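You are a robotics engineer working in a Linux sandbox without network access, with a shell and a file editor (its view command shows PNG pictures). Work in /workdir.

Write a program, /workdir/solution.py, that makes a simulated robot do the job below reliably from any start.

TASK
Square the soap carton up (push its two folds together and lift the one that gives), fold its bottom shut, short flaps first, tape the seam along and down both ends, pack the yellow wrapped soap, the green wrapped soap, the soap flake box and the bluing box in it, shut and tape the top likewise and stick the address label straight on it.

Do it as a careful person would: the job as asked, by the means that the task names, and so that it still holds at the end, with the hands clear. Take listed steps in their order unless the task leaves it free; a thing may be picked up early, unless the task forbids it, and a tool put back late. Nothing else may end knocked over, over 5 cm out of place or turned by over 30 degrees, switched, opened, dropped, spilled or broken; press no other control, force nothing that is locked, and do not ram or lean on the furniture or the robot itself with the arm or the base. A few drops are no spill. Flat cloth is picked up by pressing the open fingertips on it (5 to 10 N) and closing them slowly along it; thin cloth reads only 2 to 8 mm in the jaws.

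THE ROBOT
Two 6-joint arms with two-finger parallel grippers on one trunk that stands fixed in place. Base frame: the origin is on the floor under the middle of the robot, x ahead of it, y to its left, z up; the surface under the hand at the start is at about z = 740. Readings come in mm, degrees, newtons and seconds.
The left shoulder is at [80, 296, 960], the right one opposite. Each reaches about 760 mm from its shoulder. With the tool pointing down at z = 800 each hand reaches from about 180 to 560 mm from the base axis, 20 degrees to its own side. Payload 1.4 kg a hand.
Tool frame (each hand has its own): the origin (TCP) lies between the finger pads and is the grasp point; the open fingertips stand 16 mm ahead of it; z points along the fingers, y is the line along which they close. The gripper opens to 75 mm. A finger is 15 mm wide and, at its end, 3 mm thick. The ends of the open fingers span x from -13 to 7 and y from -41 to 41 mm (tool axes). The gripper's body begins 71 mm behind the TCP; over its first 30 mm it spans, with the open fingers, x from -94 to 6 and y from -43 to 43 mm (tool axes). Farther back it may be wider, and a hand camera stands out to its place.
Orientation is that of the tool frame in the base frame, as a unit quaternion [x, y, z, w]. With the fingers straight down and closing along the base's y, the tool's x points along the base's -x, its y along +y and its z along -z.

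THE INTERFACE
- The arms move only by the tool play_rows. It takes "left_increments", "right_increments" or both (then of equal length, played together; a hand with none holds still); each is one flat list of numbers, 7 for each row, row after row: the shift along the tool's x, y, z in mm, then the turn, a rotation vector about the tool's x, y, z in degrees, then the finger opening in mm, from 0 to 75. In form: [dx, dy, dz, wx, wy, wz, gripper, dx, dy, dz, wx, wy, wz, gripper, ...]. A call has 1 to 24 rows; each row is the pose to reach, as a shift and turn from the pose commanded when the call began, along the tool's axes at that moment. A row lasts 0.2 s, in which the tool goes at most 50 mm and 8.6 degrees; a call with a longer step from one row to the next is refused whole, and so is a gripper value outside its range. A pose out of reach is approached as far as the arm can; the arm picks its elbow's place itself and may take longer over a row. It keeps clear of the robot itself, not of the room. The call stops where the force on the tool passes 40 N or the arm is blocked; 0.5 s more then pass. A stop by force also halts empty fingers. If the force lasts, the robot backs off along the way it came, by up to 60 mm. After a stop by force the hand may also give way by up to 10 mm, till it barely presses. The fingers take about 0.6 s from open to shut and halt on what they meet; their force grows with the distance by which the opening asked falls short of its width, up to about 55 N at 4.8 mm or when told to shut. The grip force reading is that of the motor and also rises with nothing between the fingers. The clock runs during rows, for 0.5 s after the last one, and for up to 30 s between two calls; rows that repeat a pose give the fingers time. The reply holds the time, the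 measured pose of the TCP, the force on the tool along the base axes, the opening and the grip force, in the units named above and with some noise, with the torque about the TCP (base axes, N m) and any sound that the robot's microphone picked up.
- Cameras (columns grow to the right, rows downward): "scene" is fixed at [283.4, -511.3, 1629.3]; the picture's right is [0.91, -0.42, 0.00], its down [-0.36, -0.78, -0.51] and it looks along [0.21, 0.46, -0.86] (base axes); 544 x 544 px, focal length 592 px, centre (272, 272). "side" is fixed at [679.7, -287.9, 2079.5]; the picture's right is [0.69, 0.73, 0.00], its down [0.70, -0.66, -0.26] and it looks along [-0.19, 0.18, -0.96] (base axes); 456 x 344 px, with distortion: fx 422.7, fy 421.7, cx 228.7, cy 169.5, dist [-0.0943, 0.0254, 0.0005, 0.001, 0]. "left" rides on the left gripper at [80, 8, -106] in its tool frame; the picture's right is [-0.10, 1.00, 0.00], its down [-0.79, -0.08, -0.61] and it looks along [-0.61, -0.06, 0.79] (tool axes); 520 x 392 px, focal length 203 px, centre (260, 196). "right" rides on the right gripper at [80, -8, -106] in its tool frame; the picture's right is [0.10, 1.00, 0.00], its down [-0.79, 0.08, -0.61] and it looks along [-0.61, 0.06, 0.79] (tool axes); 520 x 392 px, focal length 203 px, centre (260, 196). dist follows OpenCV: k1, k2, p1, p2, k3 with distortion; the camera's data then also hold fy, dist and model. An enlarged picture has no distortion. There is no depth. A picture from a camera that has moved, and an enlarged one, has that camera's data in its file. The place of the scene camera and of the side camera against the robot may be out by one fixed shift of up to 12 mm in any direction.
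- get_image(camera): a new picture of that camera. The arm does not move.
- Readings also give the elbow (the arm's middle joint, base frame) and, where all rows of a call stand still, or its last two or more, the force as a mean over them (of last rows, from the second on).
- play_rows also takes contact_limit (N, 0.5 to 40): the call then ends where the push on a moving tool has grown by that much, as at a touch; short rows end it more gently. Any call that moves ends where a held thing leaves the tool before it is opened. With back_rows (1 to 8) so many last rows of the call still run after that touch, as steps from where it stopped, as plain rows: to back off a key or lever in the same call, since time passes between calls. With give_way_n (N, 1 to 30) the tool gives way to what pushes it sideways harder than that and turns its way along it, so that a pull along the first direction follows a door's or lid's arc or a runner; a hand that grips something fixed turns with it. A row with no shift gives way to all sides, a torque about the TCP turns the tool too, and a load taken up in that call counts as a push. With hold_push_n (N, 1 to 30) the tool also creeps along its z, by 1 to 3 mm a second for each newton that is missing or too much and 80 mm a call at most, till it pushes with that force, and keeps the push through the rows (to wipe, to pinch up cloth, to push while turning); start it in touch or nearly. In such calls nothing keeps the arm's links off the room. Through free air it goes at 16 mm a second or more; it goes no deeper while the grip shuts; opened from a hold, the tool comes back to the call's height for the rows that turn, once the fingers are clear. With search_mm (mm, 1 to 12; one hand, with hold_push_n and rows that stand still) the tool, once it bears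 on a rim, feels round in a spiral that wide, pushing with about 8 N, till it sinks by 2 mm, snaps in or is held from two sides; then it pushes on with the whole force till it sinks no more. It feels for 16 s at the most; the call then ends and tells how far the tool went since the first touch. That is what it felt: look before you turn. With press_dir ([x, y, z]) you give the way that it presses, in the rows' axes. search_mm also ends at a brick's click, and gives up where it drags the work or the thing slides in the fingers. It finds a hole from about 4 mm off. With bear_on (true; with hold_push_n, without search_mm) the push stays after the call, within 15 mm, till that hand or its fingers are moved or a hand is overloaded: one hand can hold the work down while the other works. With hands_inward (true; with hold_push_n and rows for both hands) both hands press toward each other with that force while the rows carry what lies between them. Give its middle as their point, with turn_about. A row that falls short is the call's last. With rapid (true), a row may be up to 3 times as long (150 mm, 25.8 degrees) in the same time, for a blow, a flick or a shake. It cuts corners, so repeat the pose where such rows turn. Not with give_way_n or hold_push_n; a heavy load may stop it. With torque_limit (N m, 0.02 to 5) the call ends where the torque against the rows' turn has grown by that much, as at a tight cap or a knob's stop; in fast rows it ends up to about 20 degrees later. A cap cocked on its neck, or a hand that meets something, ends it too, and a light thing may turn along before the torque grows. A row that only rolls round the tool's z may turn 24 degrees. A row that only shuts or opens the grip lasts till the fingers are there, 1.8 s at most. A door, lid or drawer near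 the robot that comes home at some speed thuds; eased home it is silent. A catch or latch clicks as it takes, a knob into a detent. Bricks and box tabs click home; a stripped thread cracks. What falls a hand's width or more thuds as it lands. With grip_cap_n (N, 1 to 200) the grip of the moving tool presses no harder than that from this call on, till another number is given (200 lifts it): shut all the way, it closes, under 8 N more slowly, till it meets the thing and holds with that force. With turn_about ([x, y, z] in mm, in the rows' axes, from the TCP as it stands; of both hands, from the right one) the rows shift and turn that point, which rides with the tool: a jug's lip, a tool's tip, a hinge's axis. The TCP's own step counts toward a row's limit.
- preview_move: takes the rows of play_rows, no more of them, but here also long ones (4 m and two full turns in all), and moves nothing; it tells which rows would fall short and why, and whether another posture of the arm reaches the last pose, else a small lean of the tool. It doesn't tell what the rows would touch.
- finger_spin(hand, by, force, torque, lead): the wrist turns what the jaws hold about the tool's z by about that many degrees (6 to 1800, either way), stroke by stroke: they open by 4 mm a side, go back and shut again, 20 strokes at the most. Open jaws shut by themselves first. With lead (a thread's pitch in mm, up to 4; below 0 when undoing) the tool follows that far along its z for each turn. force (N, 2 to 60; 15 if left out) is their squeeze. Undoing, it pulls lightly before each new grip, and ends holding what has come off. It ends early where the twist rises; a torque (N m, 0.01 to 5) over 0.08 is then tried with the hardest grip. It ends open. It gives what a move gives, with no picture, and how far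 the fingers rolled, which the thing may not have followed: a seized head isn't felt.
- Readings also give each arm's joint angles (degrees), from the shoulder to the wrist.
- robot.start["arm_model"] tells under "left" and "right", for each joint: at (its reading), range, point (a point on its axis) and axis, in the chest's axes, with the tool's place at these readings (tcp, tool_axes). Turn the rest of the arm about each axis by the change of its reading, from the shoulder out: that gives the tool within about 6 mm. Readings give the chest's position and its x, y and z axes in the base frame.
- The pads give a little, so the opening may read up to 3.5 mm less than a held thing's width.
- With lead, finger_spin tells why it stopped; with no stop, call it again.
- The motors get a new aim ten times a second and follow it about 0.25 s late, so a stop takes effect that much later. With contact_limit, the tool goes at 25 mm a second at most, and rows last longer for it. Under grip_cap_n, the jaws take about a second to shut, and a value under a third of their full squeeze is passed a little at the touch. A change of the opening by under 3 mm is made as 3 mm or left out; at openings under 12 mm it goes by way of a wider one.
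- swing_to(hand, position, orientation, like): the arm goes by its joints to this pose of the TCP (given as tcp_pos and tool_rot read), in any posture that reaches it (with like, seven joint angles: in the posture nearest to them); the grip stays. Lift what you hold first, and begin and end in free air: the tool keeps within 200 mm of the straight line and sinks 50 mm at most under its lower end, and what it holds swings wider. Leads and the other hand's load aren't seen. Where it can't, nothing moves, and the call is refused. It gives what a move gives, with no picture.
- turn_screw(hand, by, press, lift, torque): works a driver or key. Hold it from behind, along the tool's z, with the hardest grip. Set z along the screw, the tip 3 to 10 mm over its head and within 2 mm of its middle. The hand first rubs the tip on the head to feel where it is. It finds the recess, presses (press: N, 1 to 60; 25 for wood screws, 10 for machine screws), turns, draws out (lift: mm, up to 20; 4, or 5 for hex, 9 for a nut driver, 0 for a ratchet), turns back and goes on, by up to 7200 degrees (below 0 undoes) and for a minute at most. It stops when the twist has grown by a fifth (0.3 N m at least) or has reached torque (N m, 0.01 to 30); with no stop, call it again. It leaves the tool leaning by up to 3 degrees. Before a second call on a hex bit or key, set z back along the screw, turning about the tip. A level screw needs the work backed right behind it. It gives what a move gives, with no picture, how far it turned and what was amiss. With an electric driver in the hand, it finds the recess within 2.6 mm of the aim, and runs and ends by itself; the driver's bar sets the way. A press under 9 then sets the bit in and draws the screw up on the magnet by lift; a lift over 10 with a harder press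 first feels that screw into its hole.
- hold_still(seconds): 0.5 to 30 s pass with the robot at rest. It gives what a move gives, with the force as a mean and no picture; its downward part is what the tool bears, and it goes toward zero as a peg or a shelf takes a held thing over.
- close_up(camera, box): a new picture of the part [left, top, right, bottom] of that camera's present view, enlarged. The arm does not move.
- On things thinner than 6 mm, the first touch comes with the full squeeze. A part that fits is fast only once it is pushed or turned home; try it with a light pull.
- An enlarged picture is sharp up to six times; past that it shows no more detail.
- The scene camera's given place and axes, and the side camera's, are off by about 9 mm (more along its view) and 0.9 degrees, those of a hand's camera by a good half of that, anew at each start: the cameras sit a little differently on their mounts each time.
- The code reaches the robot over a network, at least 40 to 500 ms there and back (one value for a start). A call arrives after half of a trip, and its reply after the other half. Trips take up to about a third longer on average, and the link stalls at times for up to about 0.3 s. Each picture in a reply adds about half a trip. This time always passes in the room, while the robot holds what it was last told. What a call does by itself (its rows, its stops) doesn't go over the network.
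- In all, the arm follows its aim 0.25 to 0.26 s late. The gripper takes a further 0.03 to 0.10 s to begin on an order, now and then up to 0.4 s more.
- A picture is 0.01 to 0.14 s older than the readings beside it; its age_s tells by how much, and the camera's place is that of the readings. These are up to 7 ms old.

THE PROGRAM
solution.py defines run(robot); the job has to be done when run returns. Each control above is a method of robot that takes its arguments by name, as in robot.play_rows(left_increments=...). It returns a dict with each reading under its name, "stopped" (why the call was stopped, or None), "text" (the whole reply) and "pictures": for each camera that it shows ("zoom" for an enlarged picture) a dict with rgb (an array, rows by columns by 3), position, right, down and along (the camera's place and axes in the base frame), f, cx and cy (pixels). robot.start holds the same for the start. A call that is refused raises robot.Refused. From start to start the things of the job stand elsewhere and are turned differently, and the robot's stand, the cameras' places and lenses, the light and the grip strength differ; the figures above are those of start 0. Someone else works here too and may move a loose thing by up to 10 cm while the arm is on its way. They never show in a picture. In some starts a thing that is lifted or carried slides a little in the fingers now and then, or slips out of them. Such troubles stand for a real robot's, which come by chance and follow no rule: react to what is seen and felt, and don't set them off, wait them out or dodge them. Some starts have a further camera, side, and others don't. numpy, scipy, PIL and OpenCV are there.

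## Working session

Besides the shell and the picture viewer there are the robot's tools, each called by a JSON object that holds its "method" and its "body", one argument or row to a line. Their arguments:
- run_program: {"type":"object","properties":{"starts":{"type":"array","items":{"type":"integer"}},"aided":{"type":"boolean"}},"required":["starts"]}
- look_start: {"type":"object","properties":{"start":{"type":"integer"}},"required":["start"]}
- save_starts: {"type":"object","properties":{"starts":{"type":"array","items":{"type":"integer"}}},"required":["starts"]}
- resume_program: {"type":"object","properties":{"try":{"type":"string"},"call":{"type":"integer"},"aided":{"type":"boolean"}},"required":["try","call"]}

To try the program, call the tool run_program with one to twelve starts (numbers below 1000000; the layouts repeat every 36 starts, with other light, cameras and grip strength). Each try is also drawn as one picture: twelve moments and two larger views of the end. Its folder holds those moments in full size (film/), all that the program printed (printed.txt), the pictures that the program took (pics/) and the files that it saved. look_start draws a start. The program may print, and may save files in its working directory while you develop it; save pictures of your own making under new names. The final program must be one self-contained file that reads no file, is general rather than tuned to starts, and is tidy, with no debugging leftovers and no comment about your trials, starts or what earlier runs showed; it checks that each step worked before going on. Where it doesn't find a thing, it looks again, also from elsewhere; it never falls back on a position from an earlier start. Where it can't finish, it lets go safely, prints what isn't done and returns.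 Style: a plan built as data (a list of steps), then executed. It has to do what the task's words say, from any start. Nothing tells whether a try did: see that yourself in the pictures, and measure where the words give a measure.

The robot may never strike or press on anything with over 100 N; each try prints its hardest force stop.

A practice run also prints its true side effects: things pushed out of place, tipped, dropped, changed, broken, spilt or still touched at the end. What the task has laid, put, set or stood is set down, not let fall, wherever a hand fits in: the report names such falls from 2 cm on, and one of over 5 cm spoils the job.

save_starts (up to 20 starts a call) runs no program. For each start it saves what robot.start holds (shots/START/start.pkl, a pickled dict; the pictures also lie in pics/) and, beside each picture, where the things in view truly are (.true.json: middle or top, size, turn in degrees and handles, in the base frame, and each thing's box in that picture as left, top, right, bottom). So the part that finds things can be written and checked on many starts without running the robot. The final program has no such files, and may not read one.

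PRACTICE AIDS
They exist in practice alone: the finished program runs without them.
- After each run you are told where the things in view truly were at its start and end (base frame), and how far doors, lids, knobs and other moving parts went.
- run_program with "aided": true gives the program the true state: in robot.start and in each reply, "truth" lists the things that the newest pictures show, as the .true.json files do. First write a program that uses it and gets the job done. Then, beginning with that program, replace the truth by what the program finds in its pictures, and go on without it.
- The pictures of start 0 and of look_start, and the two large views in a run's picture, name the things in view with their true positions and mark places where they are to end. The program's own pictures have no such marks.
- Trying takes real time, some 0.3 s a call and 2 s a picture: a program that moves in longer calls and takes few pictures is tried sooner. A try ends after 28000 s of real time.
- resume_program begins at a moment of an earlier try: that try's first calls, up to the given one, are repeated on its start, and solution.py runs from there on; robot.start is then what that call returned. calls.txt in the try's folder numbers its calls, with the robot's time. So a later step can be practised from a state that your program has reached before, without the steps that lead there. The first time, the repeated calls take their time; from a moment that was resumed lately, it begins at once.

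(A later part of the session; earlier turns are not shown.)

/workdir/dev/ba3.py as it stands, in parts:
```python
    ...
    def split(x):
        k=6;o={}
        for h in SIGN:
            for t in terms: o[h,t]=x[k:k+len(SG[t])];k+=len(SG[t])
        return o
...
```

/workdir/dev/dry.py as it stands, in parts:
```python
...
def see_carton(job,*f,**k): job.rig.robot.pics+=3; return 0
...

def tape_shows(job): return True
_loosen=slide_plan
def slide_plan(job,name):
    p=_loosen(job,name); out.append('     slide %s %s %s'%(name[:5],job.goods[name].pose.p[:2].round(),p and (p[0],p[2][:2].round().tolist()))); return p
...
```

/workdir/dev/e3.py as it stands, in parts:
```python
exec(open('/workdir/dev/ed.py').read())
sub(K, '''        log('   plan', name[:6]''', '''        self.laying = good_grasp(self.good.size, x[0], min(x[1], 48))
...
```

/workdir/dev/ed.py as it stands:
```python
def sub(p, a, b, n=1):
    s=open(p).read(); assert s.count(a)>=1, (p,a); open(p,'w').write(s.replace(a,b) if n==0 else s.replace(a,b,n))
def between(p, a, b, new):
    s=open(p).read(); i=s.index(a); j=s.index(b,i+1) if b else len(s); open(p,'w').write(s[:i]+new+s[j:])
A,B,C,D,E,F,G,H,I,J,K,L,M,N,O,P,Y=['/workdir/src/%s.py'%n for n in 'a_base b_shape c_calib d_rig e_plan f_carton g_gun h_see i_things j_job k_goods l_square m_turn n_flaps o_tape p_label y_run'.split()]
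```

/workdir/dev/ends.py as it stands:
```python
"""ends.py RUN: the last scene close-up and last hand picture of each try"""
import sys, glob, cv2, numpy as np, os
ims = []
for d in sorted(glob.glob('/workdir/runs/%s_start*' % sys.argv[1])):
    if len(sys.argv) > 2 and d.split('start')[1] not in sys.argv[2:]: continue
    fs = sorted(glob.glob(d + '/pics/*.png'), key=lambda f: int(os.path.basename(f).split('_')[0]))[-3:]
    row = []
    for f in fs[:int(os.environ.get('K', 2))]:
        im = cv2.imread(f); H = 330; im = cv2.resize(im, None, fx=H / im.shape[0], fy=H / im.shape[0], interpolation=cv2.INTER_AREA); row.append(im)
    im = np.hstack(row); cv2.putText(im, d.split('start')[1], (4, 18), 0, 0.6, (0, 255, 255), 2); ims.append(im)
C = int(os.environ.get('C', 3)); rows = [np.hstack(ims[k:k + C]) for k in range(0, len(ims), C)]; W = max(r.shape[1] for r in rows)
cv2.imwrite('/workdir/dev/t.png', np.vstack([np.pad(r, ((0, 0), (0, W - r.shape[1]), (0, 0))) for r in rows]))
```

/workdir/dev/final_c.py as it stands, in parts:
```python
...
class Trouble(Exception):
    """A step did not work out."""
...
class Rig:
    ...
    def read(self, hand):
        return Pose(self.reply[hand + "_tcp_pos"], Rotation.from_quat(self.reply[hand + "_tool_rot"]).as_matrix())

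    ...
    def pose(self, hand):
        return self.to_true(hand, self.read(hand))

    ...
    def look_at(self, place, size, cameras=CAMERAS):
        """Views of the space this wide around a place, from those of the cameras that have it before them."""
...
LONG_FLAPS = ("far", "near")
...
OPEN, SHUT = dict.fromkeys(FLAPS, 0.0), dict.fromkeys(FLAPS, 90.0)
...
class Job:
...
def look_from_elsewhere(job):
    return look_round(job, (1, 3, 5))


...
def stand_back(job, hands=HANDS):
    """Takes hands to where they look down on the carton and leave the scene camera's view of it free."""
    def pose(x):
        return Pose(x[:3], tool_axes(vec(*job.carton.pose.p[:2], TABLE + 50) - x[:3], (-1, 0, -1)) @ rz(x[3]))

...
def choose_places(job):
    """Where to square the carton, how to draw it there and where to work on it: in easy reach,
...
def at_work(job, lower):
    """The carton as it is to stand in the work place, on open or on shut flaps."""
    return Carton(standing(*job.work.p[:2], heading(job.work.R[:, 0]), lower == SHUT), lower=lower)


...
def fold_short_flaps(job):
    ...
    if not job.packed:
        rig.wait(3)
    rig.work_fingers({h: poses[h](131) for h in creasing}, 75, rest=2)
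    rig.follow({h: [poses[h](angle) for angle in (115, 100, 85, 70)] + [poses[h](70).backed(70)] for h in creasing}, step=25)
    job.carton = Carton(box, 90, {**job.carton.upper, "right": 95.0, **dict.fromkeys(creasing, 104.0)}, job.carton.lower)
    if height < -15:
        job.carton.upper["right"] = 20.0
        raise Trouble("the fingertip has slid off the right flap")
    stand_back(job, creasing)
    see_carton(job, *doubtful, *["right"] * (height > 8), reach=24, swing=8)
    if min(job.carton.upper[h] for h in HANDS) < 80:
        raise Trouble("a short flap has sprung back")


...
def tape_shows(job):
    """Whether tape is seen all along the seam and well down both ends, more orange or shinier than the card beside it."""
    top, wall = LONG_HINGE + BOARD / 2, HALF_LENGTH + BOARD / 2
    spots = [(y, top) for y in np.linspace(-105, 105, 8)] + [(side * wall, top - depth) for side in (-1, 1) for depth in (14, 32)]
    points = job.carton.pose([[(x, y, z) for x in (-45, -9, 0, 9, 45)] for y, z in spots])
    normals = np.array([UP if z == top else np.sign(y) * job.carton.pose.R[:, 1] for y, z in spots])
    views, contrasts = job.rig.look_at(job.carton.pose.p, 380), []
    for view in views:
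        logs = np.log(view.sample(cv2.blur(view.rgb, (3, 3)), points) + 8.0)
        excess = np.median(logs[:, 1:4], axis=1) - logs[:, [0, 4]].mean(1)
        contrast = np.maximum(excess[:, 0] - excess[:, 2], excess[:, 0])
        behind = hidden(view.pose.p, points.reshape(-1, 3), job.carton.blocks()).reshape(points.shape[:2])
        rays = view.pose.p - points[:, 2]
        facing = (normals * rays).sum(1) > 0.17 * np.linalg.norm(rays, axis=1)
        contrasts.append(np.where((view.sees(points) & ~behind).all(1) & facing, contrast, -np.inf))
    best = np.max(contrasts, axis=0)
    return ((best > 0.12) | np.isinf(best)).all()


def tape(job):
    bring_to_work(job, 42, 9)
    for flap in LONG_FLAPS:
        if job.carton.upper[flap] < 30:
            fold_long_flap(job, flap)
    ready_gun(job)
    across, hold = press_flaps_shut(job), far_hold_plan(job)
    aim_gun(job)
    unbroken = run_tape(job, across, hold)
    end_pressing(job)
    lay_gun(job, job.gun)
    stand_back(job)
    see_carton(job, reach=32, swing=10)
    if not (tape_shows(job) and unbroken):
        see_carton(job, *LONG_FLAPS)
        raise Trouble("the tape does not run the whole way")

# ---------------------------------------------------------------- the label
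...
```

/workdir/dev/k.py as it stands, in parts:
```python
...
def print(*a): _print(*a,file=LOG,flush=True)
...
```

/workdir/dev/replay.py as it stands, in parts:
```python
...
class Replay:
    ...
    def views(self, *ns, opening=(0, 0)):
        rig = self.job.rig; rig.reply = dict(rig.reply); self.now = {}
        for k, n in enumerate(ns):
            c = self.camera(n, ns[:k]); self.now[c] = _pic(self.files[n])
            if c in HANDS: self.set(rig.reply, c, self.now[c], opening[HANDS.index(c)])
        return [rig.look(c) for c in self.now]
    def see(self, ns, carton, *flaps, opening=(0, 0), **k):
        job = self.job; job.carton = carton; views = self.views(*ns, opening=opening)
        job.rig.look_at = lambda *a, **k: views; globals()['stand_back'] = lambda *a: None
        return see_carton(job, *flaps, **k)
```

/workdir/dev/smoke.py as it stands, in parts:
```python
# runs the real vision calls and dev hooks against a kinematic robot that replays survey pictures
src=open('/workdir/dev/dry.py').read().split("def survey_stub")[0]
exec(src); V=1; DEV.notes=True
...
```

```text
                           ~~~~~~~^^^^^^^^^^^^^^^^^^^^^^^^^^^^^
  File "solution.py", line 2805, in attempt
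    step(*arguments)
    ~~~~^^^^^^^^^^^^
  File "solution.py", line 2279, in fold_short_flaps
    see_carton(job, *doubtful, *["right"] * (height > 8), reach=24, swing=8)
                                ~~~~~~~~~~^~~~~~~~~~~~~~
TypeError: can't multiply sequence by non-int of type 'numpy.bool'

start 1048: the program crashed; ended at 1086 s after 554 calls; force stops 0; side effects: soap carton right top is still touched; picture: runs/087_start1048/film.png
truly, at the start (base frame, mm): soap carton middle [467.0, -282.0, 742.0], turned -104.0 degrees; wrapped soap middle [413.0, 116.0, 759.0], turned -110.0 degrees; soap carton inside top [424.0, -271.0, 828.0], turned -104.0 degrees; wrapped soap middle [374.0, 16.0, 759.0], turned -169.0 degrees; soap flake box middle [605.0, -86.0, 759.0], turned -107.0 degrees; bluing box middle [490.0, -41.0, 756.0], turned -126.0 degrees; address label middle [560.0, 103.0, 815.0], turned -59.0 degrees; soap carton left bottom flap middle [389.0, -226.0, 749.0], turned to 0.0 degrees (shut 90.0, open 0.0); soap carton front bottom flap middle [376.0, -259.0, 742.0], turned to 0.0 degrees (shut 90.0, open 0.0); soap carton left wall middle [476.0, -248.0, 749.0], turned to 2.0 degrees (shut 90.0, open 0.0); soap carton back bottom flap middle [334.0, -424.0, 752.0], turned to 0.0 degrees (shut 90.0, open 0.0); soap carton right bottom flap middle [329.0, -459.0, 745.0], turned to -0.0 degrees (shut 90.0, open 0.0); soap carton back wall middle [425.0, -447.0, 752.0], turned to 178.0 degrees (shut 90.0, open 0.0); soap carton left top flap middle [563.0, -271.0, 749.0], turned to 0.0 degrees (shut 90.0, open 0.0); soap carton front top flap middle [558.0, -306.0, 742.0], turned to 0.0 degrees (shut 90.0, open 0.0); soap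 carton right wall middle [416.0, -481.0, 745.0], turned to 2.0 degrees (shut 90.0, open 0.0)
truly, at the end (base frame, mm): soap carton middle [515.0, -156.0, 792.0], turned -58.0 degrees; wrapped soap middle [485.0, -200.0, 765.0], turned 122.0 degrees; soap carton inside top [441.0, -202.0, 748.0], turned -58.0 degrees; wrapped soap middle [422.0, -239.0, 765.0], turned -59.0 degrees; soap flake box middle [484.0, -198.0, 803.0], turned -60.0 degrees; bluing box middle [422.0, -236.0, 800.0], turned -57.0 degrees; address label middle [560.0, 103.0, 815.0], turned -59.0 degrees; soap carton right top flap middle [483.0, -272.0, 832.0], turned to 99.5 degrees (shut 90.0, open 0.0); soap carton right wall middle [507.0, -308.0, 792.0], turned to 87.9 degrees (shut 90.0, open 0.0); soap carton right bottom flap middle [483.0, -272.0, 745.0], turned to 89.8 degrees (shut 90.0, open 0.0); soap carton back top flap middle [371.0, -252.0, 886.0], turned to 0.7 degrees (shut 90.0, open 0.0); soap carton back wall middle [371.0, -253.0, 792.0], turned to 92.1 degrees (shut 90.0, open 0.0); soap carton front top flap middle [515.0, -156.0, 886.0], turned to -0.1 degrees (shut 90.0, open 0.0); soap carton back bottom flap middle [407.0, -230.0, 742.0], turned to 90.0 degrees (shut 90.0, open 0.0); soap carton front bottom flap middle [478.0, -179.0, 742.0], turned to 90.1 degrees (shut 90.0, open 0.0); soap carton left top flap middle [402.0, -135.0, 828.0], turned to 105.0 degrees (shut 90.0, open 0.0)
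truly, parts that move: soap carton left bottom flap turns from 90 (shut) to 0 (open) degrees: 0 at the start, 0 to 172 on the way, 97.9 at the end; soap carton front bottom flap turns from 90 (shut) to 0 (open) degrees: 0 at the start, -0.4 to 90.6 on the way, 90.1 at the end; soap carton left wall turns from 90 (shut) to 0 (open) degrees: 2 at the start, 2 to 135 on the way, 87.9 at the end; soap carton back bottom flap turns from 90 (shut) to 0 (open) degrees: 0 at the start, -0.8 to 90.4 on the way, 90 at the end; soap carton right bottom flap turns from 90 (shut) to 0 (open) degrees: -0 at the start, -0 to 172 on the way, 89.8 at the end; soap carton back wall turns from 90 (shut) to 0 (open) degrees: 178 at the start, 45 to 178 on the way, 92.1 at the end; soap carton left top flap turns from 90 (shut) to 0 (open) degrees: 0 at the start, 0 to 172 on the way, 105 at the end; soap carton front top flap turns from 90 (shut) to 0 (open) degrees: 0 at the start, -0.1 to 1.6 on the way, -0.1 at the end
turn it upright: stopped: stopped in row 4 (left hand): the arm was blocked; the commanded pose is now the measured one
Traceback (most recent call last):
  File "solution.py", line 2816, in run
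    if not job.mishaps and attempt(what, step, job, *arguments):
                           ~~~~~~~^^^^^^^^^^^^^^^^^^^^^^^^^^^^^
  File "solution.py", line 2805, in attempt
    step(*arguments)
    ~~~~^^^^^^^^^^^^
  File "solution.py", line 2279, in fold_short_flaps
    see_carton(job, *doubtful, *["right"] * (height > 8), reach=24, swing=8)
                                ~~~~~~~~~~^~~~~~~~~~~~~~
TypeError: can't multiply sequence by non-int of type 'numpy.bool'

start 1049: the program crashed; ended at 1029 s after 442 calls; force stops 0; side effects: soap carton right top is still touched; picture: runs/087_start1049/film.png
truly, at the start (base frame, mm): soap carton middle [398.0, -97.0, 742.0], turned -80.0 degrees; wrapped soap middle [404.0, 139.0, 759.0], turned 104.0 degrees; soap carton inside top [354.0, -105.0, 828.0], turned -80.0 degrees; wrapped soap middle [416.0, 257.0, 759.0], turned 43.0 degrees; soap flake box middle [559.0, 122.0, 759.0], turned -104.0 degrees; bluing box middle [561.0, 279.0, 756.0], turned -131.0 degrees; address label middle [655.0, 236.0, 815.0], turned -86.0 degrees; soap carton left bottom flap middle [303.0, -78.0, 749.0], turned to 0.0 degrees (shut 90.0, open 0.0); soap carton front bottom flap middle [305.0, -113.0, 742.0], turned to 0.0 degrees (shut 90.0, open 0.0); soap carton left wall middle [392.0, -62.0, 749.0], turned to 2.0 degrees (shut 90.0, open 0.0); soap carton back bottom flap middle [334.0, -280.0, 752.0], turned to 0.0 degrees (shut 90.0, open 0.0); soap carton left top flap middle [481.0, -47.0, 749.0], turned to 0.0 degrees (shut 90.0, open 0.0); soap carton back wall middle [427.0, -265.0, 752.0], turned to 178.0 degrees (shut 90.0, open 0.0); soap carton right bottom flap middle [344.0, -314.0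, 745.0], turned to -0.0 degrees (shut 90.0, open 0.0); soap carton front top flap middle [490.0, -81.0, 742.0], turned to 0.0 degrees (shut 90.0, open 0.0); soap carton right wall middle [433.0, -299.0, 745.0], turned to 2.0 degrees (shut 90.0, open 0.0)
truly, at the end (base frame, mm): soap carton middle [514.0, -132.0, 792.0], turned -56.0 degrees; wrapped soap middle [484.0, -175.0, 765.0], turned -55.0 degrees; soap carton inside top [442.0, -180.0, 748.0], turned -56.0 degrees; wrapped soap middle [422.0, -215.0, 765.0], turned 124.0 degrees; soap flake box middle [486.0, -172.0, 803.0], turned 123.0 degrees; bluing box middle [426.0, -213.0, 800.0], turned -55.0 degrees; address label middle [655.0, 236.0, 815.0], turned -86.0 degrees; soap carton right top flap middle [486.0, -248.0, 832.0], turned to 99.6 degrees (shut 90.0, open 0.0); soap carton right wall middle [510.0, -283.0, 792.0], turned to 88.2 degrees (shut 90.0, open 0.0); soap carton right bottom flap middle [485.0, -248.0, 745.0], turned to 89.8 degrees (shut 90.0, open 0.0); soap carton back top flap middle [372.0, -232.0, 886.0], turned to 0.2 degrees (shut 90.0, open 0.0); soap carton back wall middle [372.0, -232.0, 792.0], turned to 91.8 degrees (shut 90.0, open 0.0); soap carton front top flap middle [514.0, -132.0, 886.0], turned to -0.1 degrees (shut 90.0, open 0.0); soap carton back bottom flap middle [408.0, -208.0, 742.0], turned to 90.0 degrees (shut 90.0, open 0.0); soap carton front bottom flap middle [478.0, -155.0, 742.0], turned to 90.1 degrees (shut 90.0, open 0.0); soap carton left top flap middle [399.0, -114.0, 828.0], turned to 105.2 degrees (shut 90.0, open 0.0)
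truly, parts that move: soap carton left bottom flap turns from 90 (shut) to 0 (open) degrees: 0 at the start, 0 to 172 on the way, 98.7 at the end; soap carton front bottom flap turns from 90 (shut) to 0 (open) degrees: 0 at the start, -1.6 to 90.7 on the way, 90.1 at the end; soap carton left wall turns from 90 (shut) to 0 (open) degrees: 2 at the start, 2 to 135 on the way, 88.2 at the end; soap carton back bottom flap turns from 90 (shut) to 0 (open) degrees: 0 at the start, -1.4 to 90.6 on the way, 90 at the end; soap carton left top flap turns from 90 (shut) to 0 (open) degrees: 0 at the start, 0 to 172 on the way, 105.2 at the end; soap carton back wall turns from 90 (shut) to 0 (open) degrees: 178 at the start, 45 to 178 on the way, 91.8 at the end; soap carton right bottom flap turns from 90 (shut) to 0 (open) degrees: -0 at the start, -0 to 172 on the way, 89.8 at the end; soap carton front top flap turns from 90 (shut) to 0 (open) degrees: 0 at the start, -0.8 to 1.1 on the way, -0.1 at the end
Traceback (most recent call last):
  File "solution.py", line 2816, in run
    if not job.mishaps and attempt(what, step, job, *arguments):
                           ~~~~~~~^^^^^^^^^^^^^^^^^^^^^^^^^^^^^
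  File "solution.py", line 2805, in attempt
    step(*arguments)
    ~~~~^^^^^^^^^^^^
  File "solution.py", line 2279, in fold_short_flaps
    see_carton(job, *doubtful, *["right"] * (height > 8), reach=24, swing=8)
                                ~~~~~~~~~~^~~~~~~~~~~~~~
TypeError: can't multiply sequence by non-int of type 'numpy.bool'

start 1050: the program crashed; ended at 863 s after 454 calls; force stops 0; side effects: soap carton right top is still touched; picture: runs/087_start1050/film.png
truly, at the start (base frame, mm): wrapped soap middle [338.0, -44.0, 759.0], turned 151.0 degrees; soap carton inside top [449.0, -243.0, 828.0], turned -102.0 degrees; wrapped soap middle [338.0, 106.0, 759.0], turned 179.0 degrees; soap flake box middle [475.0, -60.0, 759.0], turned 0.0 degrees; bluing box middle [508.0, 17.0, 756.0], turned 97.0 degrees; address label middle [595.0, -5.0, 815.0], turned -90.0 degrees; soap carton left bottom flap middle [412.0, -199.0, 749.0], turned to 0.0 degrees (shut 90.0, open 0.0); soap carton front bottom flap middle [401.0, -233.0, 742.0], turned to 0.0 degrees (shut 90.0, open 0.0); soap carton left wall middle [500.0, -217.0, 749.0], turned to 2.0 degrees (shut 90.0, open 0.0); soap carton back bottom flap middle [367.0, -399.0, 752.0], turned to 0.0 degrees (shut 90.0, open 0.0); label feeder middle [621.0, -5.0, 777.0], turned -90.0 degrees; soap carton back wall middle [459.0, -418.0, 752.0], turned to 178.0 degrees (shut 90.0, open 0.0); soap carton left top flap middle [588.0, -235.0, 749.0], turned to 0.0 degrees (shut 90.0, open 0.0); soap carton front top flap middle [585.0, -270.0, 742.0], turned to 0.0 degrees (shut 90.0, open 0.0)
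truly, at the end (base frame, mm): soap carton middle [483.0, -141.0, 792.0], turned -52.0 degrees; wrapped soap middle [454.0, -188.0, 765.0], turned -51.0 degrees; wrapped soap middle [397.0, -230.0, 765.0], turned -53.0 degrees; soap flake box middle [455.0, -190.0, 803.0], turned 128.0 degrees; bluing box middle [398.0, -232.0, 800.0], turned -52.0 degrees; address label middle [595.0, -5.0, 815.0], turned -90.0 degrees; soap carton right top flap middle [464.0, -258.0, 832.0], turned to 99.5 degrees (shut 90.0, open 0.0); soap carton right wall middle [490.0, -291.0, 792.0], turned to 89.2 degrees (shut 90.0, open 0.0); soap carton right bottom flap middle [463.0, -258.0, 745.0], turned to 89.8 degrees (shut 90.0, open 0.0); soap carton back top flap middle [347.0, -250.0, 886.0], turned to 0.1 degrees (shut 90.0, open 0.0); soap carton back wall middle [347.0, -250.0, 792.0], turned to 90.8 degrees (shut 90.0, open 0.0); soap carton front top flap middle [483.0, -140.0, 886.0], turned to -1.4 degrees (shut 90.0, open 0.0); soap carton back bottom flap middle [381.0, -223.0, 742.0], turned to 90.1 degrees (shut 90.0, open 0.0); soap carton front bottom flap middle [449.0, -168.0, 742.0], turned to 90.1 degrees (shut 90.0, open 0.0); soap carton left top flap middle [366.0, -132.0, 828.0], turned to 105.1 degrees (shut 90.0, open 0.0); soap carton left bottom flap middle [366.0, -133.0, 752.0], turned to 97.9 degrees (shut 90.0, open 0.0)
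truly, parts that move: soap carton left bottom flap turns from 90 (shut) to 0 (open) degrees: 0 at the start, 0 to 172 on the way, 97.9 at the end; soap carton front bottom flap turns from 90 (shut) to 0 (open) degrees: 0 at the start, 0 to 90.8 on the way, 90.1 at the end; soap carton left wall turns from 90 (shut) to 0 (open) degrees: 2 at the start, 2 to 135 on the way, 89.2 at the end; soap carton back bottom flap turns from 90 (shut) to 0 (open) degrees: 0 at the start, -0.2 to 90.8 on the way, 90.1 at the end; soap carton back wall turns from 90 (shut) to 0 (open) degrees: 178 at the start, 45 to 178 on the way, 90.8 at the end; soap carton left top flap turns from 90 (shut) to 0 (open) degrees: 0 at the start, 0 to 172 on the way, 105.1 at the end; soap carton front top flap turns from 90 (shut) to 0 (open) degrees: 0 at the start, -1.5 to 2 on the way, -1.4 at the end; soap carton back top flap turns from 90 (shut) to 0 (open) degrees: 0 at the start, 0 to 0.7 on the way, 0.1 at the end
Traceback (most recent call last):
  File "solution.py", line 2816, in run
    if not job.mishaps and attempt(what, step, job, *arguments):
                           ~~~~~~~^^^^^^^^^^^^^^^^^^^^^^^^^^^^^
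  File "solution.py", line 2805, in attempt
    step(*arguments)
    ~~~~^^^^^^^^^^^^
  File "solution.py", line 2279, in fold_short_flaps
    see_carton(job, *doubtful, *["right"] * (height > 8), reach=24, swing=8)
                                ~~~~~~~~~~^~~~~~~~~~~~~~
TypeError: can't multiply sequence by non-int of type 'numpy.bool'

start 1051: the program crashed; ended at 794 s after 451 calls; force stops 0; side effects: soap carton right top is still touched; picture: runs/087_start1051/film.png
truly, at the start (base frame, mm): soap carton middle [367.0, -94.0, 742.0], turned -91.0 degrees; wrapped soap middle [325.0, 135.0, 759.0], turned 41.0 degrees; soap carton inside top [323.0, -93.0, 828.0], turned -91.0 degrees; wrapped soap middle [496.0, 246.0, 759.0], turned -30.0 degrees; soap flake box middle [499.0, 103.0, 759.0], turned 35.0 degrees; bluing box middle [317.0, 284.0, 756.0], turned -174.0 degrees; address label middle [635.0, 187.0, 815.0], turned -94.0 degrees; soap carton left bottom flap middle [278.0, -58.0, 749.0], turned to 0.0 degrees (shut 90.0, open 0.0); soap carton front bottom flap middle [273.0, -93.0, 742.0], turned to 0.0 degrees (shut 90.0, open 0.0); soap carton left wall middle [368.0, -59.0, 749.0], turned to 2.0 degrees (shut 90.0, open 0.0); soap carton left top flap middle [458.0, -60.0, 749.0], turned to 0.0 degrees (shut 90.0, open 0.0); soap carton back bottom flap middle [271.0, -263.0, 752.0], turned to 0.0 degrees (shut 90.0, open 0.0); soap carton front top flap middle [461.0, -95.0, 742.0], turned to 0.0 degrees (shut 90.0, open 0.0); soap carton back wall middle [365.0, -264.0, 752.0], turned to 178.0 degrees (shut 90.0, open 0.0); soap carton right bottom flap middle [275.0, -298.0, 745.0], turned to -0.0 degrees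 (shut 90.0, open 0.0); soap carton right wall middle [365.0, -299.0, 745.0], turned to 2.0 degrees (shut 90.0, open 0.0)
truly, at the end (base frame, mm): soap carton middle [501.0, -138.0, 792.0], turned -58.0 degrees; wrapped soap middle [473.0, -182.0, 765.0], turned 122.0 degrees; soap carton inside top [428.0, -184.0, 748.0], turned -58.0 degrees; wrapped soap middle [410.0, -218.0, 765.0], turned 121.0 degrees; soap flake box middle [467.0, -180.0, 803.0], turned 123.0 degrees; bluing box middle [406.0, -220.0, 800.0], turned -56.0 degrees; address label middle [635.0, 187.0, 815.0], turned -94.0 degrees; soap carton right top flap middle [470.0, -254.0, 832.0], turned to 99.5 degrees (shut 90.0, open 0.0); soap carton right wall middle [494.0, -290.0, 792.0], turned to 87.7 degrees (shut 90.0, open 0.0); soap carton right bottom flap middle [470.0, -254.0, 745.0], turned to 89.8 degrees (shut 90.0, open 0.0); soap carton back top flap middle [357.0, -235.0, 886.0], turned to -0.2 degrees (shut 90.0, open 0.0); soap carton back wall middle [358.0, -235.0, 792.0], turned to 92.3 degrees (shut 90.0, open 0.0); soap carton front top flap middle [502.0, -137.0, 886.0], turned to -1.4 degrees (shut 90.0, open 0.0); soap carton back bottom flap middle [394.0, -212.0, 742.0], turned to 90.0 degrees (shut 90.0, open 0.0); soap carton front bottom flap middle [465.0, -161.0, 742.0], turned to 90.1 degrees (shut 90.0, open 0.0); soap carton left top flap middle [388.0, -118.0, 828.0], turned to 105.1 degrees (shut 90.0, open 0.0)
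truly, parts that move: soap carton left bottom flap turns from 90 (shut) to 0 (open) degrees: 0 at the start, 0 to 172 on the way, 97.6 at the end; soap carton front bottom flap turns from 90 (shut) to 0 (open) degrees: 0 at the start, -1 to 90.6 on the way, 90.1 at the end; soap carton left wall turns from 90 (shut) to 0 (open) degrees: 2 at the start, 2 to 135 on the way, 87.7 at the end; soap carton left top flap turns from 90 (shut) to 0 (open) degrees: 0 at the start, 0 to 172 on the way, 105.1 at the end; soap carton back bottom flap turns from 90 (shut) to 0 (open) degrees: 0 at the start, -0.5 to 90.3 on the way, 90 at the end; soap carton front top flap turns from 90 (shut) to 0 (open) degrees: 0 at the start, -1.5 to 0.9 on the way, -1.4 at the end; soap carton back wall turns from 90 (shut) to 0 (open) degrees: 178 at the start, 45 to 178 on the way, 92.3 at the end; soap carton right bottom flap turns from 90 (shut) to 0 (open) degrees: -0 at the start, -0 to 172 on the way, 89.8 at the end
Traceback (most recent call last):
  File "solution.py", line 2816, in run
    if not job.mishaps and attempt(what, step, job, *arguments):
                           ~~~~~~~^^^^^^^^^^^^^^^^^^^^^^^^^^^^^
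  File "solution.py", line 2805, in attempt
    step(*arguments)
    ~~~~^^^^^^^^^^^^
  File "solution.py", line 2279, in fold_short_flaps
    see_carton(job, *doubtful, *["right"] * (height > 8), reach=24, swing=8)
                                ~~~~~~~~~~^~~~~~~~~~~~~~
TypeError: can't multiply sequence by non-int of type 'numpy.bool'

start 1052: the program ran to its end; ended at 1313 s after 629 calls; force stops 0; side effects: none; picture: runs/087_start1052/film.png
truly, at the start (base frame, mm): soap carton middle [520.0, -157.0, 742.0], turned -88.0 degrees; wrapped soap middle [360.0, 79.0, 759.0], turned -116.0 degrees; soap carton inside top [476.0, -158.0, 828.0], turned -88.0 degrees; wrapped soap middle [385.0, 241.0, 759.0], turned 67.0 degrees; soap flake box middle [520.0, 44.0, 759.0], turned 157.0 degrees; bluing box middle [549.0, 241.0, 756.0], turned 148.0 degrees; address label middle [665.0, 124.0, 815.0], turned -72.0 degrees; soap carton left bottom flap middle [429.0, -125.0, 749.0], turned to 0.0 degrees (shut 90.0, open 0.0); soap carton front bottom flap middle [426.0, -160.0, 742.0], turned to 0.0 degrees (shut 90.0, open 0.0); soap carton back bottom flap middle [432.0, -330.0, 752.0], turned to 0.0 degrees (shut 90.0, open 0.0); soap carton left wall middle [519.0, -121.0, 749.0], turned to 2.0 degrees (shut 90.0, open 0.0); soap carton back wall middle [526.0, -326.0, 752.0], turned to 178.0 degrees (shut 90.0, open 0.0); soap carton left top flap middle [609.0, -118.0, 749.0], turned to 0.0 degrees (shut 90.0, open 0.0); soap carton front top flap middle [614.0, -153.0, 742.0], turned to 0.0 degrees (shut 90.0, open 0.0); soap carton back top flap middle [620.0, -323.0, 752.0], turned to 0.0 degrees (shut 90.0, open 0.0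); red tape gun middle [522.0, -533.0, 769.0], turned 22.0 degrees
truly, at the end (base frame, mm): soap carton middle [389.0, -230.0, 876.0], turned -52.0 degrees; wrapped soap middle [459.0, 180.0, 759.0], turned -120.0 degrees; soap carton inside top [457.0, -176.0, 921.0], turned -52.0 degrees; wrapped soap middle [385.0, 241.0, 759.0], turned 67.0 degrees; soap flake box middle [459.0, 329.0, 759.0], turned 119.0 degrees; bluing box middle [549.0, 241.0, 756.0], turned 148.0 degrees; address label middle [665.0, 124.0, 815.0], turned -72.0 degrees; soap carton front bottom flap middle [423.0, -203.0, 926.0], turned to 90.9 degrees (shut 90.0, open 0.0); soap carton front top flap middle [389.0, -230.0, 783.0], turned to 0.5 degrees (shut 90.0, open 0.0); soap carton left bottom flap middle [407.0, -113.0, 914.0], turned to 102.3 degrees (shut 90.0, open 0.0); soap carton left wall middle [381.0, -80.0, 876.0], turned to 90.2 degrees (shut 90.0, open 0.0); soap carton right wall middle [533.0, -271.0, 876.0], turned to 90.2 degrees (shut 90.0, open 0.0); soap carton back bottom flap middle [491.0, -148.0, 926.0], turned to 90.9 degrees (shut 90.0, open 0.0); soap carton right top flap middle [533.0, -271.0, 787.0], turned to -0.0 degrees (shut 90.0, open 0.0); soap carton back wall middle [525.0, -121.0, 876.0], turned to 89.8 degrees (shut 90.0, open 0.0); soap carton left top flap middle [381.0, -80.0, 787.0], turned to -0.0 degrees (shut 90.0, open 0.0)
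truly, parts that move: soap carton left bottom flap turns from 90 (shut) to 0 (open) degrees: 0 at the start, 0 to 172 on the way, 102.3 at the end; soap carton front bottom flap turns from 90 (shut) to 0 (open) degrees: 0 at the start, -0.7 to 91 on the way, 90.9 at the end; soap carton back bottom flap turns from 90 (shut) to 0 (open) degrees: 0 at the start, 0 to 90.9 on the way, 90.9 at the end; soap carton left wall turns from 90 (shut) to 0 (open) degrees: 2 at the start, 2 to 135 on the way, 90.2 at the end; soap carton back wall turns from 90 (shut) to 0 (open) degrees: 178 at the start, 45 to 178 on the way, 89.8 at the end; soap carton left top flap turns from 90 (shut) to 0 (open) degrees: 0 at the start, 0 to 0 on the way, -0 at the end; soap carton front top flap turns from 90 (shut) to 0 (open) degrees: 0 at the start, -0.4 to 1.3 on the way, 0.5 at the end; soap carton back top flap turns from 90 (shut) to 0 (open) degrees: 0 at the start, 0 to 6 on the way, 2 at the end
tape the bottom: the tape does not run the whole way
tape the bottom: the tape does not run the whole way
tape the bottom: the tape does not run the whole way
tape the bottom: the tape does not run the whole way
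tape the bottom: the tape does not run the whole way
tape the bottom: the tape does not run the whole way
Not done: tape the bottom; turn it upright; pack the yellow wrapped soap; pack the green wrapped soap; pack the soap flake box; pack the bluing box; set the packed carton in its place; fold the top's short flaps; fold the top's far long flap; fold the top's near long flap; tape the top; put the tape gun back; stick the label on; check the label

start 1053: the program crashed; ended at 817 s after 430 calls; force stops 0; side effects: soap carton right top is still touched; picture: runs/087_start1053/film.png
truly, at the start (base frame, mm): soap carton middle [456.0, -147.0, 742.0], turned -94.0 degrees; wrapped soap middle [289.0, 44.0, 759.0], turned 93.0 degrees; soap carton inside top [411.0, -144.0, 828.0], turned -94.0 degrees; wrapped soap middle [386.0, 210.0, 759.0], turned -83.0 degrees; soap flake box middle [418.0, 79.0, 759.0], turned -52.0 degrees; bluing box middle [492.0, 260.0, 756.0], turned -152.0 degrees; address label middle [605.0, 70.0, 815.0], turned -85.0 degrees; soap carton front bottom flap middle [362.0, -141.0, 742.0], turned to 0.0 degrees (shut 90.0, open 0.0); soap carton left bottom flap middle [368.0, -106.0, 749.0], turned to 0.0 degrees (shut 90.0, open 0.0); soap carton left wall middle [458.0, -112.0, 749.0], turned to 2.0 degrees (shut 90.0, open 0.0); soap carton back bottom flap middle [351.0, -310.0, 752.0], turned to 0.0 degrees (shut 90.0, open 0.0); soap carton back wall middle [445.0, -316.0, 752.0], turned to 178.0 degrees (shut 90.0, open 0.0); soap carton left top flap middle [548.0, -117.0, 749.0], turned to 0.0 degrees (shut 90.0, open 0.0); soap carton front top flap middle [549.0, -153.0, 742.0], turned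 to 0.0 degrees (shut 90.0, open 0.0); soap carton back top flap middle [539.0, -322.0, 752.0], turned to 0.0 degrees (shut 90.0, open 0.0); label feeder middle [630.0, 72.0, 777.0], turned -85.0 degrees
truly, at the end (base frame, mm): soap carton middle [474.0, -137.0, 792.0], turned -51.0 degrees; wrapped soap middle [445.0, -191.0, 765.0], turned -50.0 degrees; wrapped soap middle [393.0, -233.0, 765.0], turned 128.0 degrees; soap flake box middle [447.0, -187.0, 803.0], turned 128.0 degrees; bluing box middle [391.0, -231.0, 800.0], turned -50.0 degrees; address label middle [605.0, 70.0, 815.0], turned -85.0 degrees; soap carton right top flap middle [457.0, -257.0, 832.0], turned to 99.5 degrees (shut 90.0, open 0.0); soap carton right wall middle [485.0, -289.0, 792.0], turned to 87.7 degrees (shut 90.0, open 0.0); soap carton right bottom flap middle [457.0, -257.0, 745.0], turned to 89.8 degrees (shut 90.0, open 0.0); soap carton back top flap middle [343.0, -252.0, 886.0], turned to -0.0 degrees (shut 90.0, open 0.0); soap carton back wall middle [343.0, -252.0, 792.0], turned to 92.3 degrees (shut 90.0, open 0.0); soap carton front top flap middle [474.0, -137.0, 886.0], turned to -0.1 degrees (shut 90.0, open 0.0); soap carton back bottom flap middle [376.0, -225.0, 742.0], turned to 90.1 degrees (shut 90.0, open 0.0); soap carton front bottom flap middle [440.0, -165.0, 742.0], turned to 90.1 degrees (shut 90.0, open 0.0); soap carton left top flap middle [359.0, -132.0, 828.0], turned to 105.0 degrees (shut 90.0, open 0.0); soap carton left bottom flap middle [360.0, -132.0, 751.0], turned to 97.6 degrees (shut 90.0, open 0.0)
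truly, parts that move: soap carton front bottom flap turns from 90 (shut) to 0 (open) degrees: 0 at the start, -1.5 to 90.6 on the way, 90.1 at the end; soap carton left bottom flap turns from 90 (shut) to 0 (open) degrees: 0 at the start, 0 to 172 on the way, 97.6 at the end; soap carton left wall turns from 90 (shut) to 0 (open) degrees: 2 at the start, 2 to 134.4 on the way, 87.7 at the end; soap carton back bottom flap turns from 90 (shut) to 0 (open) degrees: 0 at the start, -2.6 to 90.5 on the way, 90.1 at the end; soap carton back wall turns from 90 (shut) to 0 (open) degrees: 178 at the start, 45.6 to 178 on the way, 92.3 at the end; soap carton left top flap turns from 90 (shut) to 0 (open) degrees: 0 at the start, 0 to 172 on the way, 105 at the end; soap carton front top flap turns from 90 (shut) to 0 (open) degrees: 0 at the start, -0.1 to 1.6 on the way, -0.1 at the end; soap carton back top flap turns from 90 (shut) to 0 (open) degrees: 0 at the start, 0 to 0.9 on the way, -0 at the end
Traceback (most recent call last):
  File "solution.py", line 2816, in run
    if not job.mishaps and attempt(what, step, job, *arguments):
                           ~~~~~~~^^^^^^^^^^^^^^^^^^^^^^^^^^^^^
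  File "solution.py", line 2805, in attempt
    step(*arguments)
    ~~~~^^^^^^^^^^^^
  File "solution.py", line 2279, in fold_short_flaps
    see_carton(job, *doubtful, *["right"] * (height > 8), reach=24, swing=8)
                                ~~~~~~~~~~^~~~~~~~~~~~~~
TypeError: can't multiply sequence by non-int of type 'numpy.bool'

start 1054: the program crashed; ended at 776 s after 410 calls; force stops 0; side effects: soap carton right top is still touched; picture: runs/087_start1054/film.png
truly, at the start (base frame, mm): wrapped soap middle [333.0, 8.0, 759.0], turned 3.0 degrees; soap carton inside top [364.0, -223.0, 828.0], turned -79.0 degrees; wrapped soap middle [439.0, 243.0, 759.0], turned -163.0 degrees; soap flake box middle [377.0, 78.0, 759.0], turned -2.0 degrees; bluing box middle [494.0, 135.0, 756.0], turned -26.0 degrees; address label middle [616.0, 109.0, 815.0], turned -69.0 degrees; soap carton left wall middle [401.0, -180.0, 749.0], turned to 2.0 degrees (shut 90.0, open 0.0); soap carton left bottom flap middle [313.0, -197.0, 749.0], turned to 0.0 degrees (shut 90.0, open 0.0); soap carton front bottom flap middle [316.0, -233.0, 742.0], turned to 0.0 degrees (shut 90.0, open 0.0); soap carton left top flap middle [489.0, -162.0, 749.0], turned to 0.0 degrees (shut 90.0, open 0.0); soap carton front top flap middle [500.0, -195.0, 742.0], turned to 0.0 degrees (shut 90.0, open 0.0); soap carton back wall middle [442.0, -381.0, 752.0], turned to 178.0 degrees (shut 90.0, open 0.0); soap carton back bottom flap middle [350.0, -399.0, 752.0], turned to 0.0 degrees (shut 90.0, open 0.0); soap carton back top flap middle [534.0, -362.0, 752.0], turned to 0.0 degrees (shut 90.0, open 0.0); soap carton right wall middle [449.0, -415.0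, 745.0], turned to 2.0 degrees (shut 90.0, open 0.0); soap carton right bottom flap middle [360.0, -433.0, 745.0], turned to -0.0 degrees (shut 90.0, open 0.0)
truly, at the end (base frame, mm): soap carton middle [502.0, -122.0, 792.0], turned -56.0 degrees; wrapped soap middle [471.0, -166.0, 765.0], turned -55.0 degrees; soap carton inside top [430.0, -171.0, 748.0], turned -56.0 degrees; wrapped soap middle [410.0, -205.0, 765.0], turned 123.0 degrees; soap flake box middle [472.0, -166.0, 803.0], turned -55.0 degrees; bluing box middle [411.0, -206.0, 800.0], turned 124.0 degrees; address label middle [616.0, 109.0, 815.0], turned -69.0 degrees; soap carton right top flap middle [475.0, -237.0, 832.0], turned to 99.5 degrees (shut 90.0, open 0.0); soap carton right wall middle [499.0, -272.0, 792.0], turned to 89.5 degrees (shut 90.0, open 0.0); soap carton right bottom flap middle [474.0, -237.0, 745.0], turned to 89.8 degrees (shut 90.0, open 0.0); soap carton back top flap middle [359.0, -221.0, 886.0], turned to -0.0 degrees (shut 90.0, open 0.0); soap carton back wall middle [359.0, -221.0, 792.0], turned to 90.5 degrees (shut 90.0, open 0.0); soap carton front top flap middle [502.0, -122.0, 886.0], turned to -0.3 degrees (shut 90.0, open 0.0); soap carton back bottom flap middle [395.0, -197.0, 742.0], turned to 90.1 degrees (shut 90.0, open 0.0); soap carton front bottom flap middle [466.0, -146.0, 742.0], turned to 90.1 degrees (shut 90.0, open 0.0); soap carton left top flap middle [385.0, -105.0, 828.0], turned to 105.0 degrees (shut 90.0, open 0.0)
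truly, parts that move: soap carton left wall turns from 90 (shut) to 0 (open) degrees: 2 at the start, 2 to 135 on the way, 89.5 at the end; soap carton left bottom flap turns from 90 (shut) to 0 (open) degrees: 0 at the start, 0 to 172 on the way, 97.8 at the end; soap carton front bottom flap turns from 90 (shut) to 0 (open) degrees: 0 at the start, -0.5 to 90.9 on the way, 90.1 at the end; soap carton left top flap turns from 90 (shut) to 0 (open) degrees: 0 at the start, 0 to 172 on the way, 105 at the end; soap carton front top flap turns from 90 (shut) to 0 (open) degrees: 0 at the start, -0.3 to 1.6 on the way, -0.3 at the end; soap carton back wall turns from 90 (shut) to 0 (open) degrees: 178 at the start, 45 to 178 on the way, 90.5 at the end; soap carton back bottom flap turns from 90 (shut) to 0 (open) degrees: 0 at the start, -0.1 to 90.5 on the way, 90.1 at the end; soap carton back top flap turns from 90 (shut) to 0 (open) degrees: 0 at the start, -0.1 to 0.8 on the way, -0 at the end
Traceback (most recent call last):
  File "solution.py", line 2816, in run
    if not job.mishaps and attempt(what, step, job, *arguments):
                           ~~~~~~~^^^^^^^^^^^^^^^^^^^^^^^^^^^^^
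  File "solution.py", line 2805, in attempt
    step(*arguments)
    ~~~~^^^^^^^^^^^^
  File "solution.py", line 2279, in fold_short_flaps
    see_carton(job, *doubtful, *["right"] * (height > 8), reach=24, swing=8)
                                ~~~~~~~~~~^~~~~~~~~~~~~~
TypeError: can't multiply sequence by non-int of type 'numpy.bool'
```

```bash
cd /workdir && export OMP_NUM_THREADS=1 OPENBLAS_NUM_THREADS=1; cat > dev/e4.py <<'E'
exec(open('/workdir/dev/ed.py').read())
sub(N, '''    stand_back(job, creasing)
    see_carton(job, *doubtful, *["right"] * (height > 8), reach=24, swing=8)
''', '''    if height > 8:
        doubtful.append("right")
    stand_back(job, creasing)
    see_carton(job, *doubtful, reach=24, swing=8)
''')
E
python3 dev/e4.py; (python3 dev/dry.py 30 > dev/dry.out 2>&1 &); python3 dev/cv.py 087 1052 -l 440 760; H=420 C=4 python3 dev/ends.py 087 1052
```

```text
187:441 188:442 189:443 190:445 191:447 192:448 193:449 194:451 195:453 196:453I 197:456 198:462 199:464 200:464I 201:467 202:469 203:471 204:474 205:475 206:478 207:480 208:481 209:486 210:488 211:494 212:496 213:499 214:501 215:503 216:505 217:506 218:508 219:509 220:512 221:515 222:522 223:523 224:525 225:527 226:529 227:530 228:537 229:538 230:539Z 231:539Z 232:540Z 233:542Z 234:542Z 235:543Z 236:544Z 237:544Z 238:545Z 239:548 240:549 241:551 242:551Z 243:552Z 244:552Z 245:557 246:558Z 247:558I 248:559Z 249:562 250:563 251:565 252:568 253:569Z 254:570I 255:570Z 256:579 257:580 258:581Z 259:582I 260:585 261:586 262:588 263:589 264:590 265:592 266:593 267:594 268:597 269:597I 270:600 271:606 272:608 273:608I 274:611 275:613 276:615 277:617 278:619 279:621 280:623 281:625 282:629 283:632 284:638 285:640 286:643 287:644 288:646 289:648 290:650 291:651 292:653 293:655 294:659 295:666 296:667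 297:668 298:670 299:672 300:674 301:681 302:682 303:682Z 304:683Z 305:684Z 306:685Z 307:686Z 308:686Z 309:687Z 310:688Z 311:688Z 312:692 313:693 314:694 315:695Z 316:695Z 317:696Z 318:701 319:701Z 320:702I 321:702Z 322:705 323:706 324:709 325:712 326:712Z 327:713I 328:713Z 329:723 330:724 331:724Z 332:725I 333:728 334:730 335:731 336:732 337:734 338:736 339:737 340:739 341:739I 342:742 343:749 344:751 345:751I 346:758
```

```bash
cd /workdir && H=480 C=3 python3 dev/cv.py 087 1052:233-235,306-308
```

```text
6
```

View /workdir/dev/t.png

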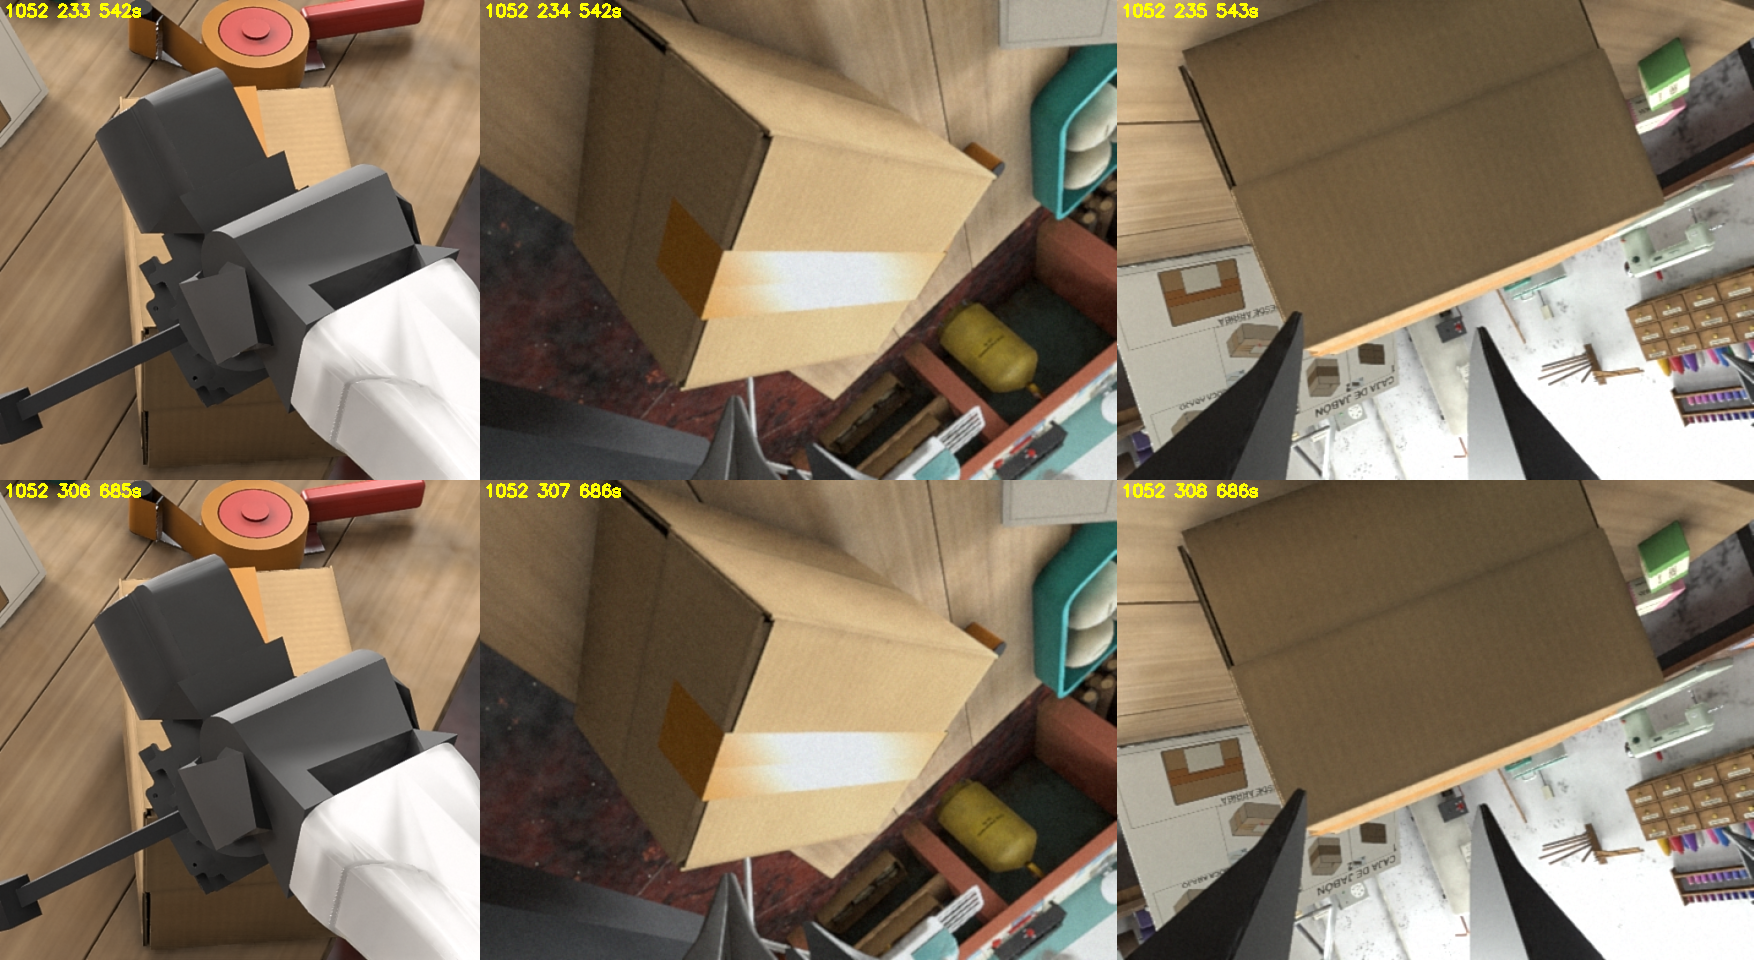

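```bash
cd /workdir && export OMP_NUM_THREADS=1 OPENBLAS_NUM_THREADS=1; cat > dev/e5.py <<'E'
exec(open('/workdir/dev/ed.py').read())
sub(O, '''def tape_shows(job):
    """Whether tape is seen all along the seam and well down both ends, more orange or shinier than the card beside it."""
''', '''def tape_shows(job, views):
    """Whether tape is seen all along the seam and well down both ends, more orange or shinier than the card beside it.
    At the rim of a glare it has the colour of card, so a lone spot on the seam may lack."""
''')
sub(O, '''    views, contrasts = job.rig.look_at(job.carton.pose.p, 380), []
''', '''    contrasts = []
''')
sub(O, '''        contrast = np.maximum(excess[:, 0] - excess[:, 2], excess[:, 0])
''', '''        contrast = np.maximum(excess[:, 0] - excess[:, 2], excess.max(1))
''')
sub(O, '''    return ((best > 0.12) | np.isinf(best)).all()
''', '''    on_seam, on_ends = np.split(np.isfinite(best) & (best < 0.12), [8])
    return not (on_ends.any() or (on_seam[1:] & on_seam[:-1]).any())
''')
sub(O, '''    if not (tape_shows(job) and unbroken):
        see_carton(job, *LONG_FLAPS)
        raise Trouble("the tape does not run the whole way")
''', '''    if unbroken and (tape_shows(job, job.rig.look_at(job.carton.pose.p, 380)) or tape_shows(job, look_from_elsewhere(job))):
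        return
    stand_back(job)
    see_carton(job, *LONG_FLAPS)
    raise Trouble("the tape does not run the whole way")
''')
sub('/workdir/dev/dry.py', 'def tape_shows(job): return True', 'def tape_shows(job, views): return True\nRig.look_at = lambda *a, **k: []')
E
python3 dev/e5.py; cat > dev/r11.py <<'E'
exec(open('/workdir/dev/replay.py').read())
R = Replay('087_start1052'); job = R.job; choose_places(job)
c = at_work(job, OPEN); c.upper = dict(SHUT); job.goods = {}
print(R.see((230, 231, 232), c, reach=32, swing=10, opening=(0, 52)), job.carton.pose.p)
print(tape_shows(job, R.views(233, 234, 235, opening=(0, 52))))
print(tape_shows(job, R.views(306, 307, 308, opening=(0, 52))))
E
python3 dev/r11.py; cat dev/dry.out; for s in 1048 1045; do python3 dev/cv.py 087 $s -l 0 5000 | tr ' ' '\n' | grep -n swing | head -8 | tr '\n' ' '; echo; done
```

```text
calibrated {'left': 994, 'right': 1071, 'scene': 89} 0.2597516511887873
places [ 384. -134.  740.] 0.0 route 2 work [ 418. -175.  740.] cost 4.7 0.2
23.80816933663813 [ 407.8 -175.8  876.5]
  tape s [-99 -99 -99 -99 -99 -99 -99 -99 -99 -99 -99 -99] l [ 11  28  44  46  47  50  31   7 -99 -99  89  89] r [-99 -99 -99 -99 -99 -99 -99 -99 -99 -99 -99 -99]
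True
  tape s [-99 -99 -99 -99 -99 -99 -99 -99 -99 -99 -99 -99] l [ 11  26  43  46  48  50  35   7 -99 -99  96  93] r [-99 -99 -99 -99 -99 -99 -99 -99 -99 -99 -99 -99]
True
Traceback (most recent call last):
  File "/workdir/dev/dry.py", line 102, in <module>
    try: {survey:survey_stub,check_label:check_stub}.get(step,step)(job,*args)
         ~~~~~~~~~~~~~~~~~~~~~~~~~~~~~~~~~~~~~~~~~~~~~~~~~~~~~~~~~~^^^^^^^^^^^
  File "/workdir/src/o_tape.py", line 251, in tape
    aim_gun(job)
    ~~~~~~~^^^^^
  File "/workdir/src/o_tape.py", line 152, in aim_gun
    seated = roll_in_hand(job)
  File "/workdir/src/o_tape.py", line 142, in roll_in_hand
    view, model = job.rig.look("right"), gun_model()
                  ~~~~~~~~~~~~^^^^^^^^^
  File "/workdir/src/d_rig.py", line 69, in look
    picture = self.robot.get_image(camera=camera)["pictures"][camera]
              ^^^^^^^^^^^^^^^^^^^^
AttributeError: 'Fake' object has no attribute 'get_image'
339:339:695swing_to 340:340:696swing_to 
335:335:806swing_to 336:336:808swing_to 
```

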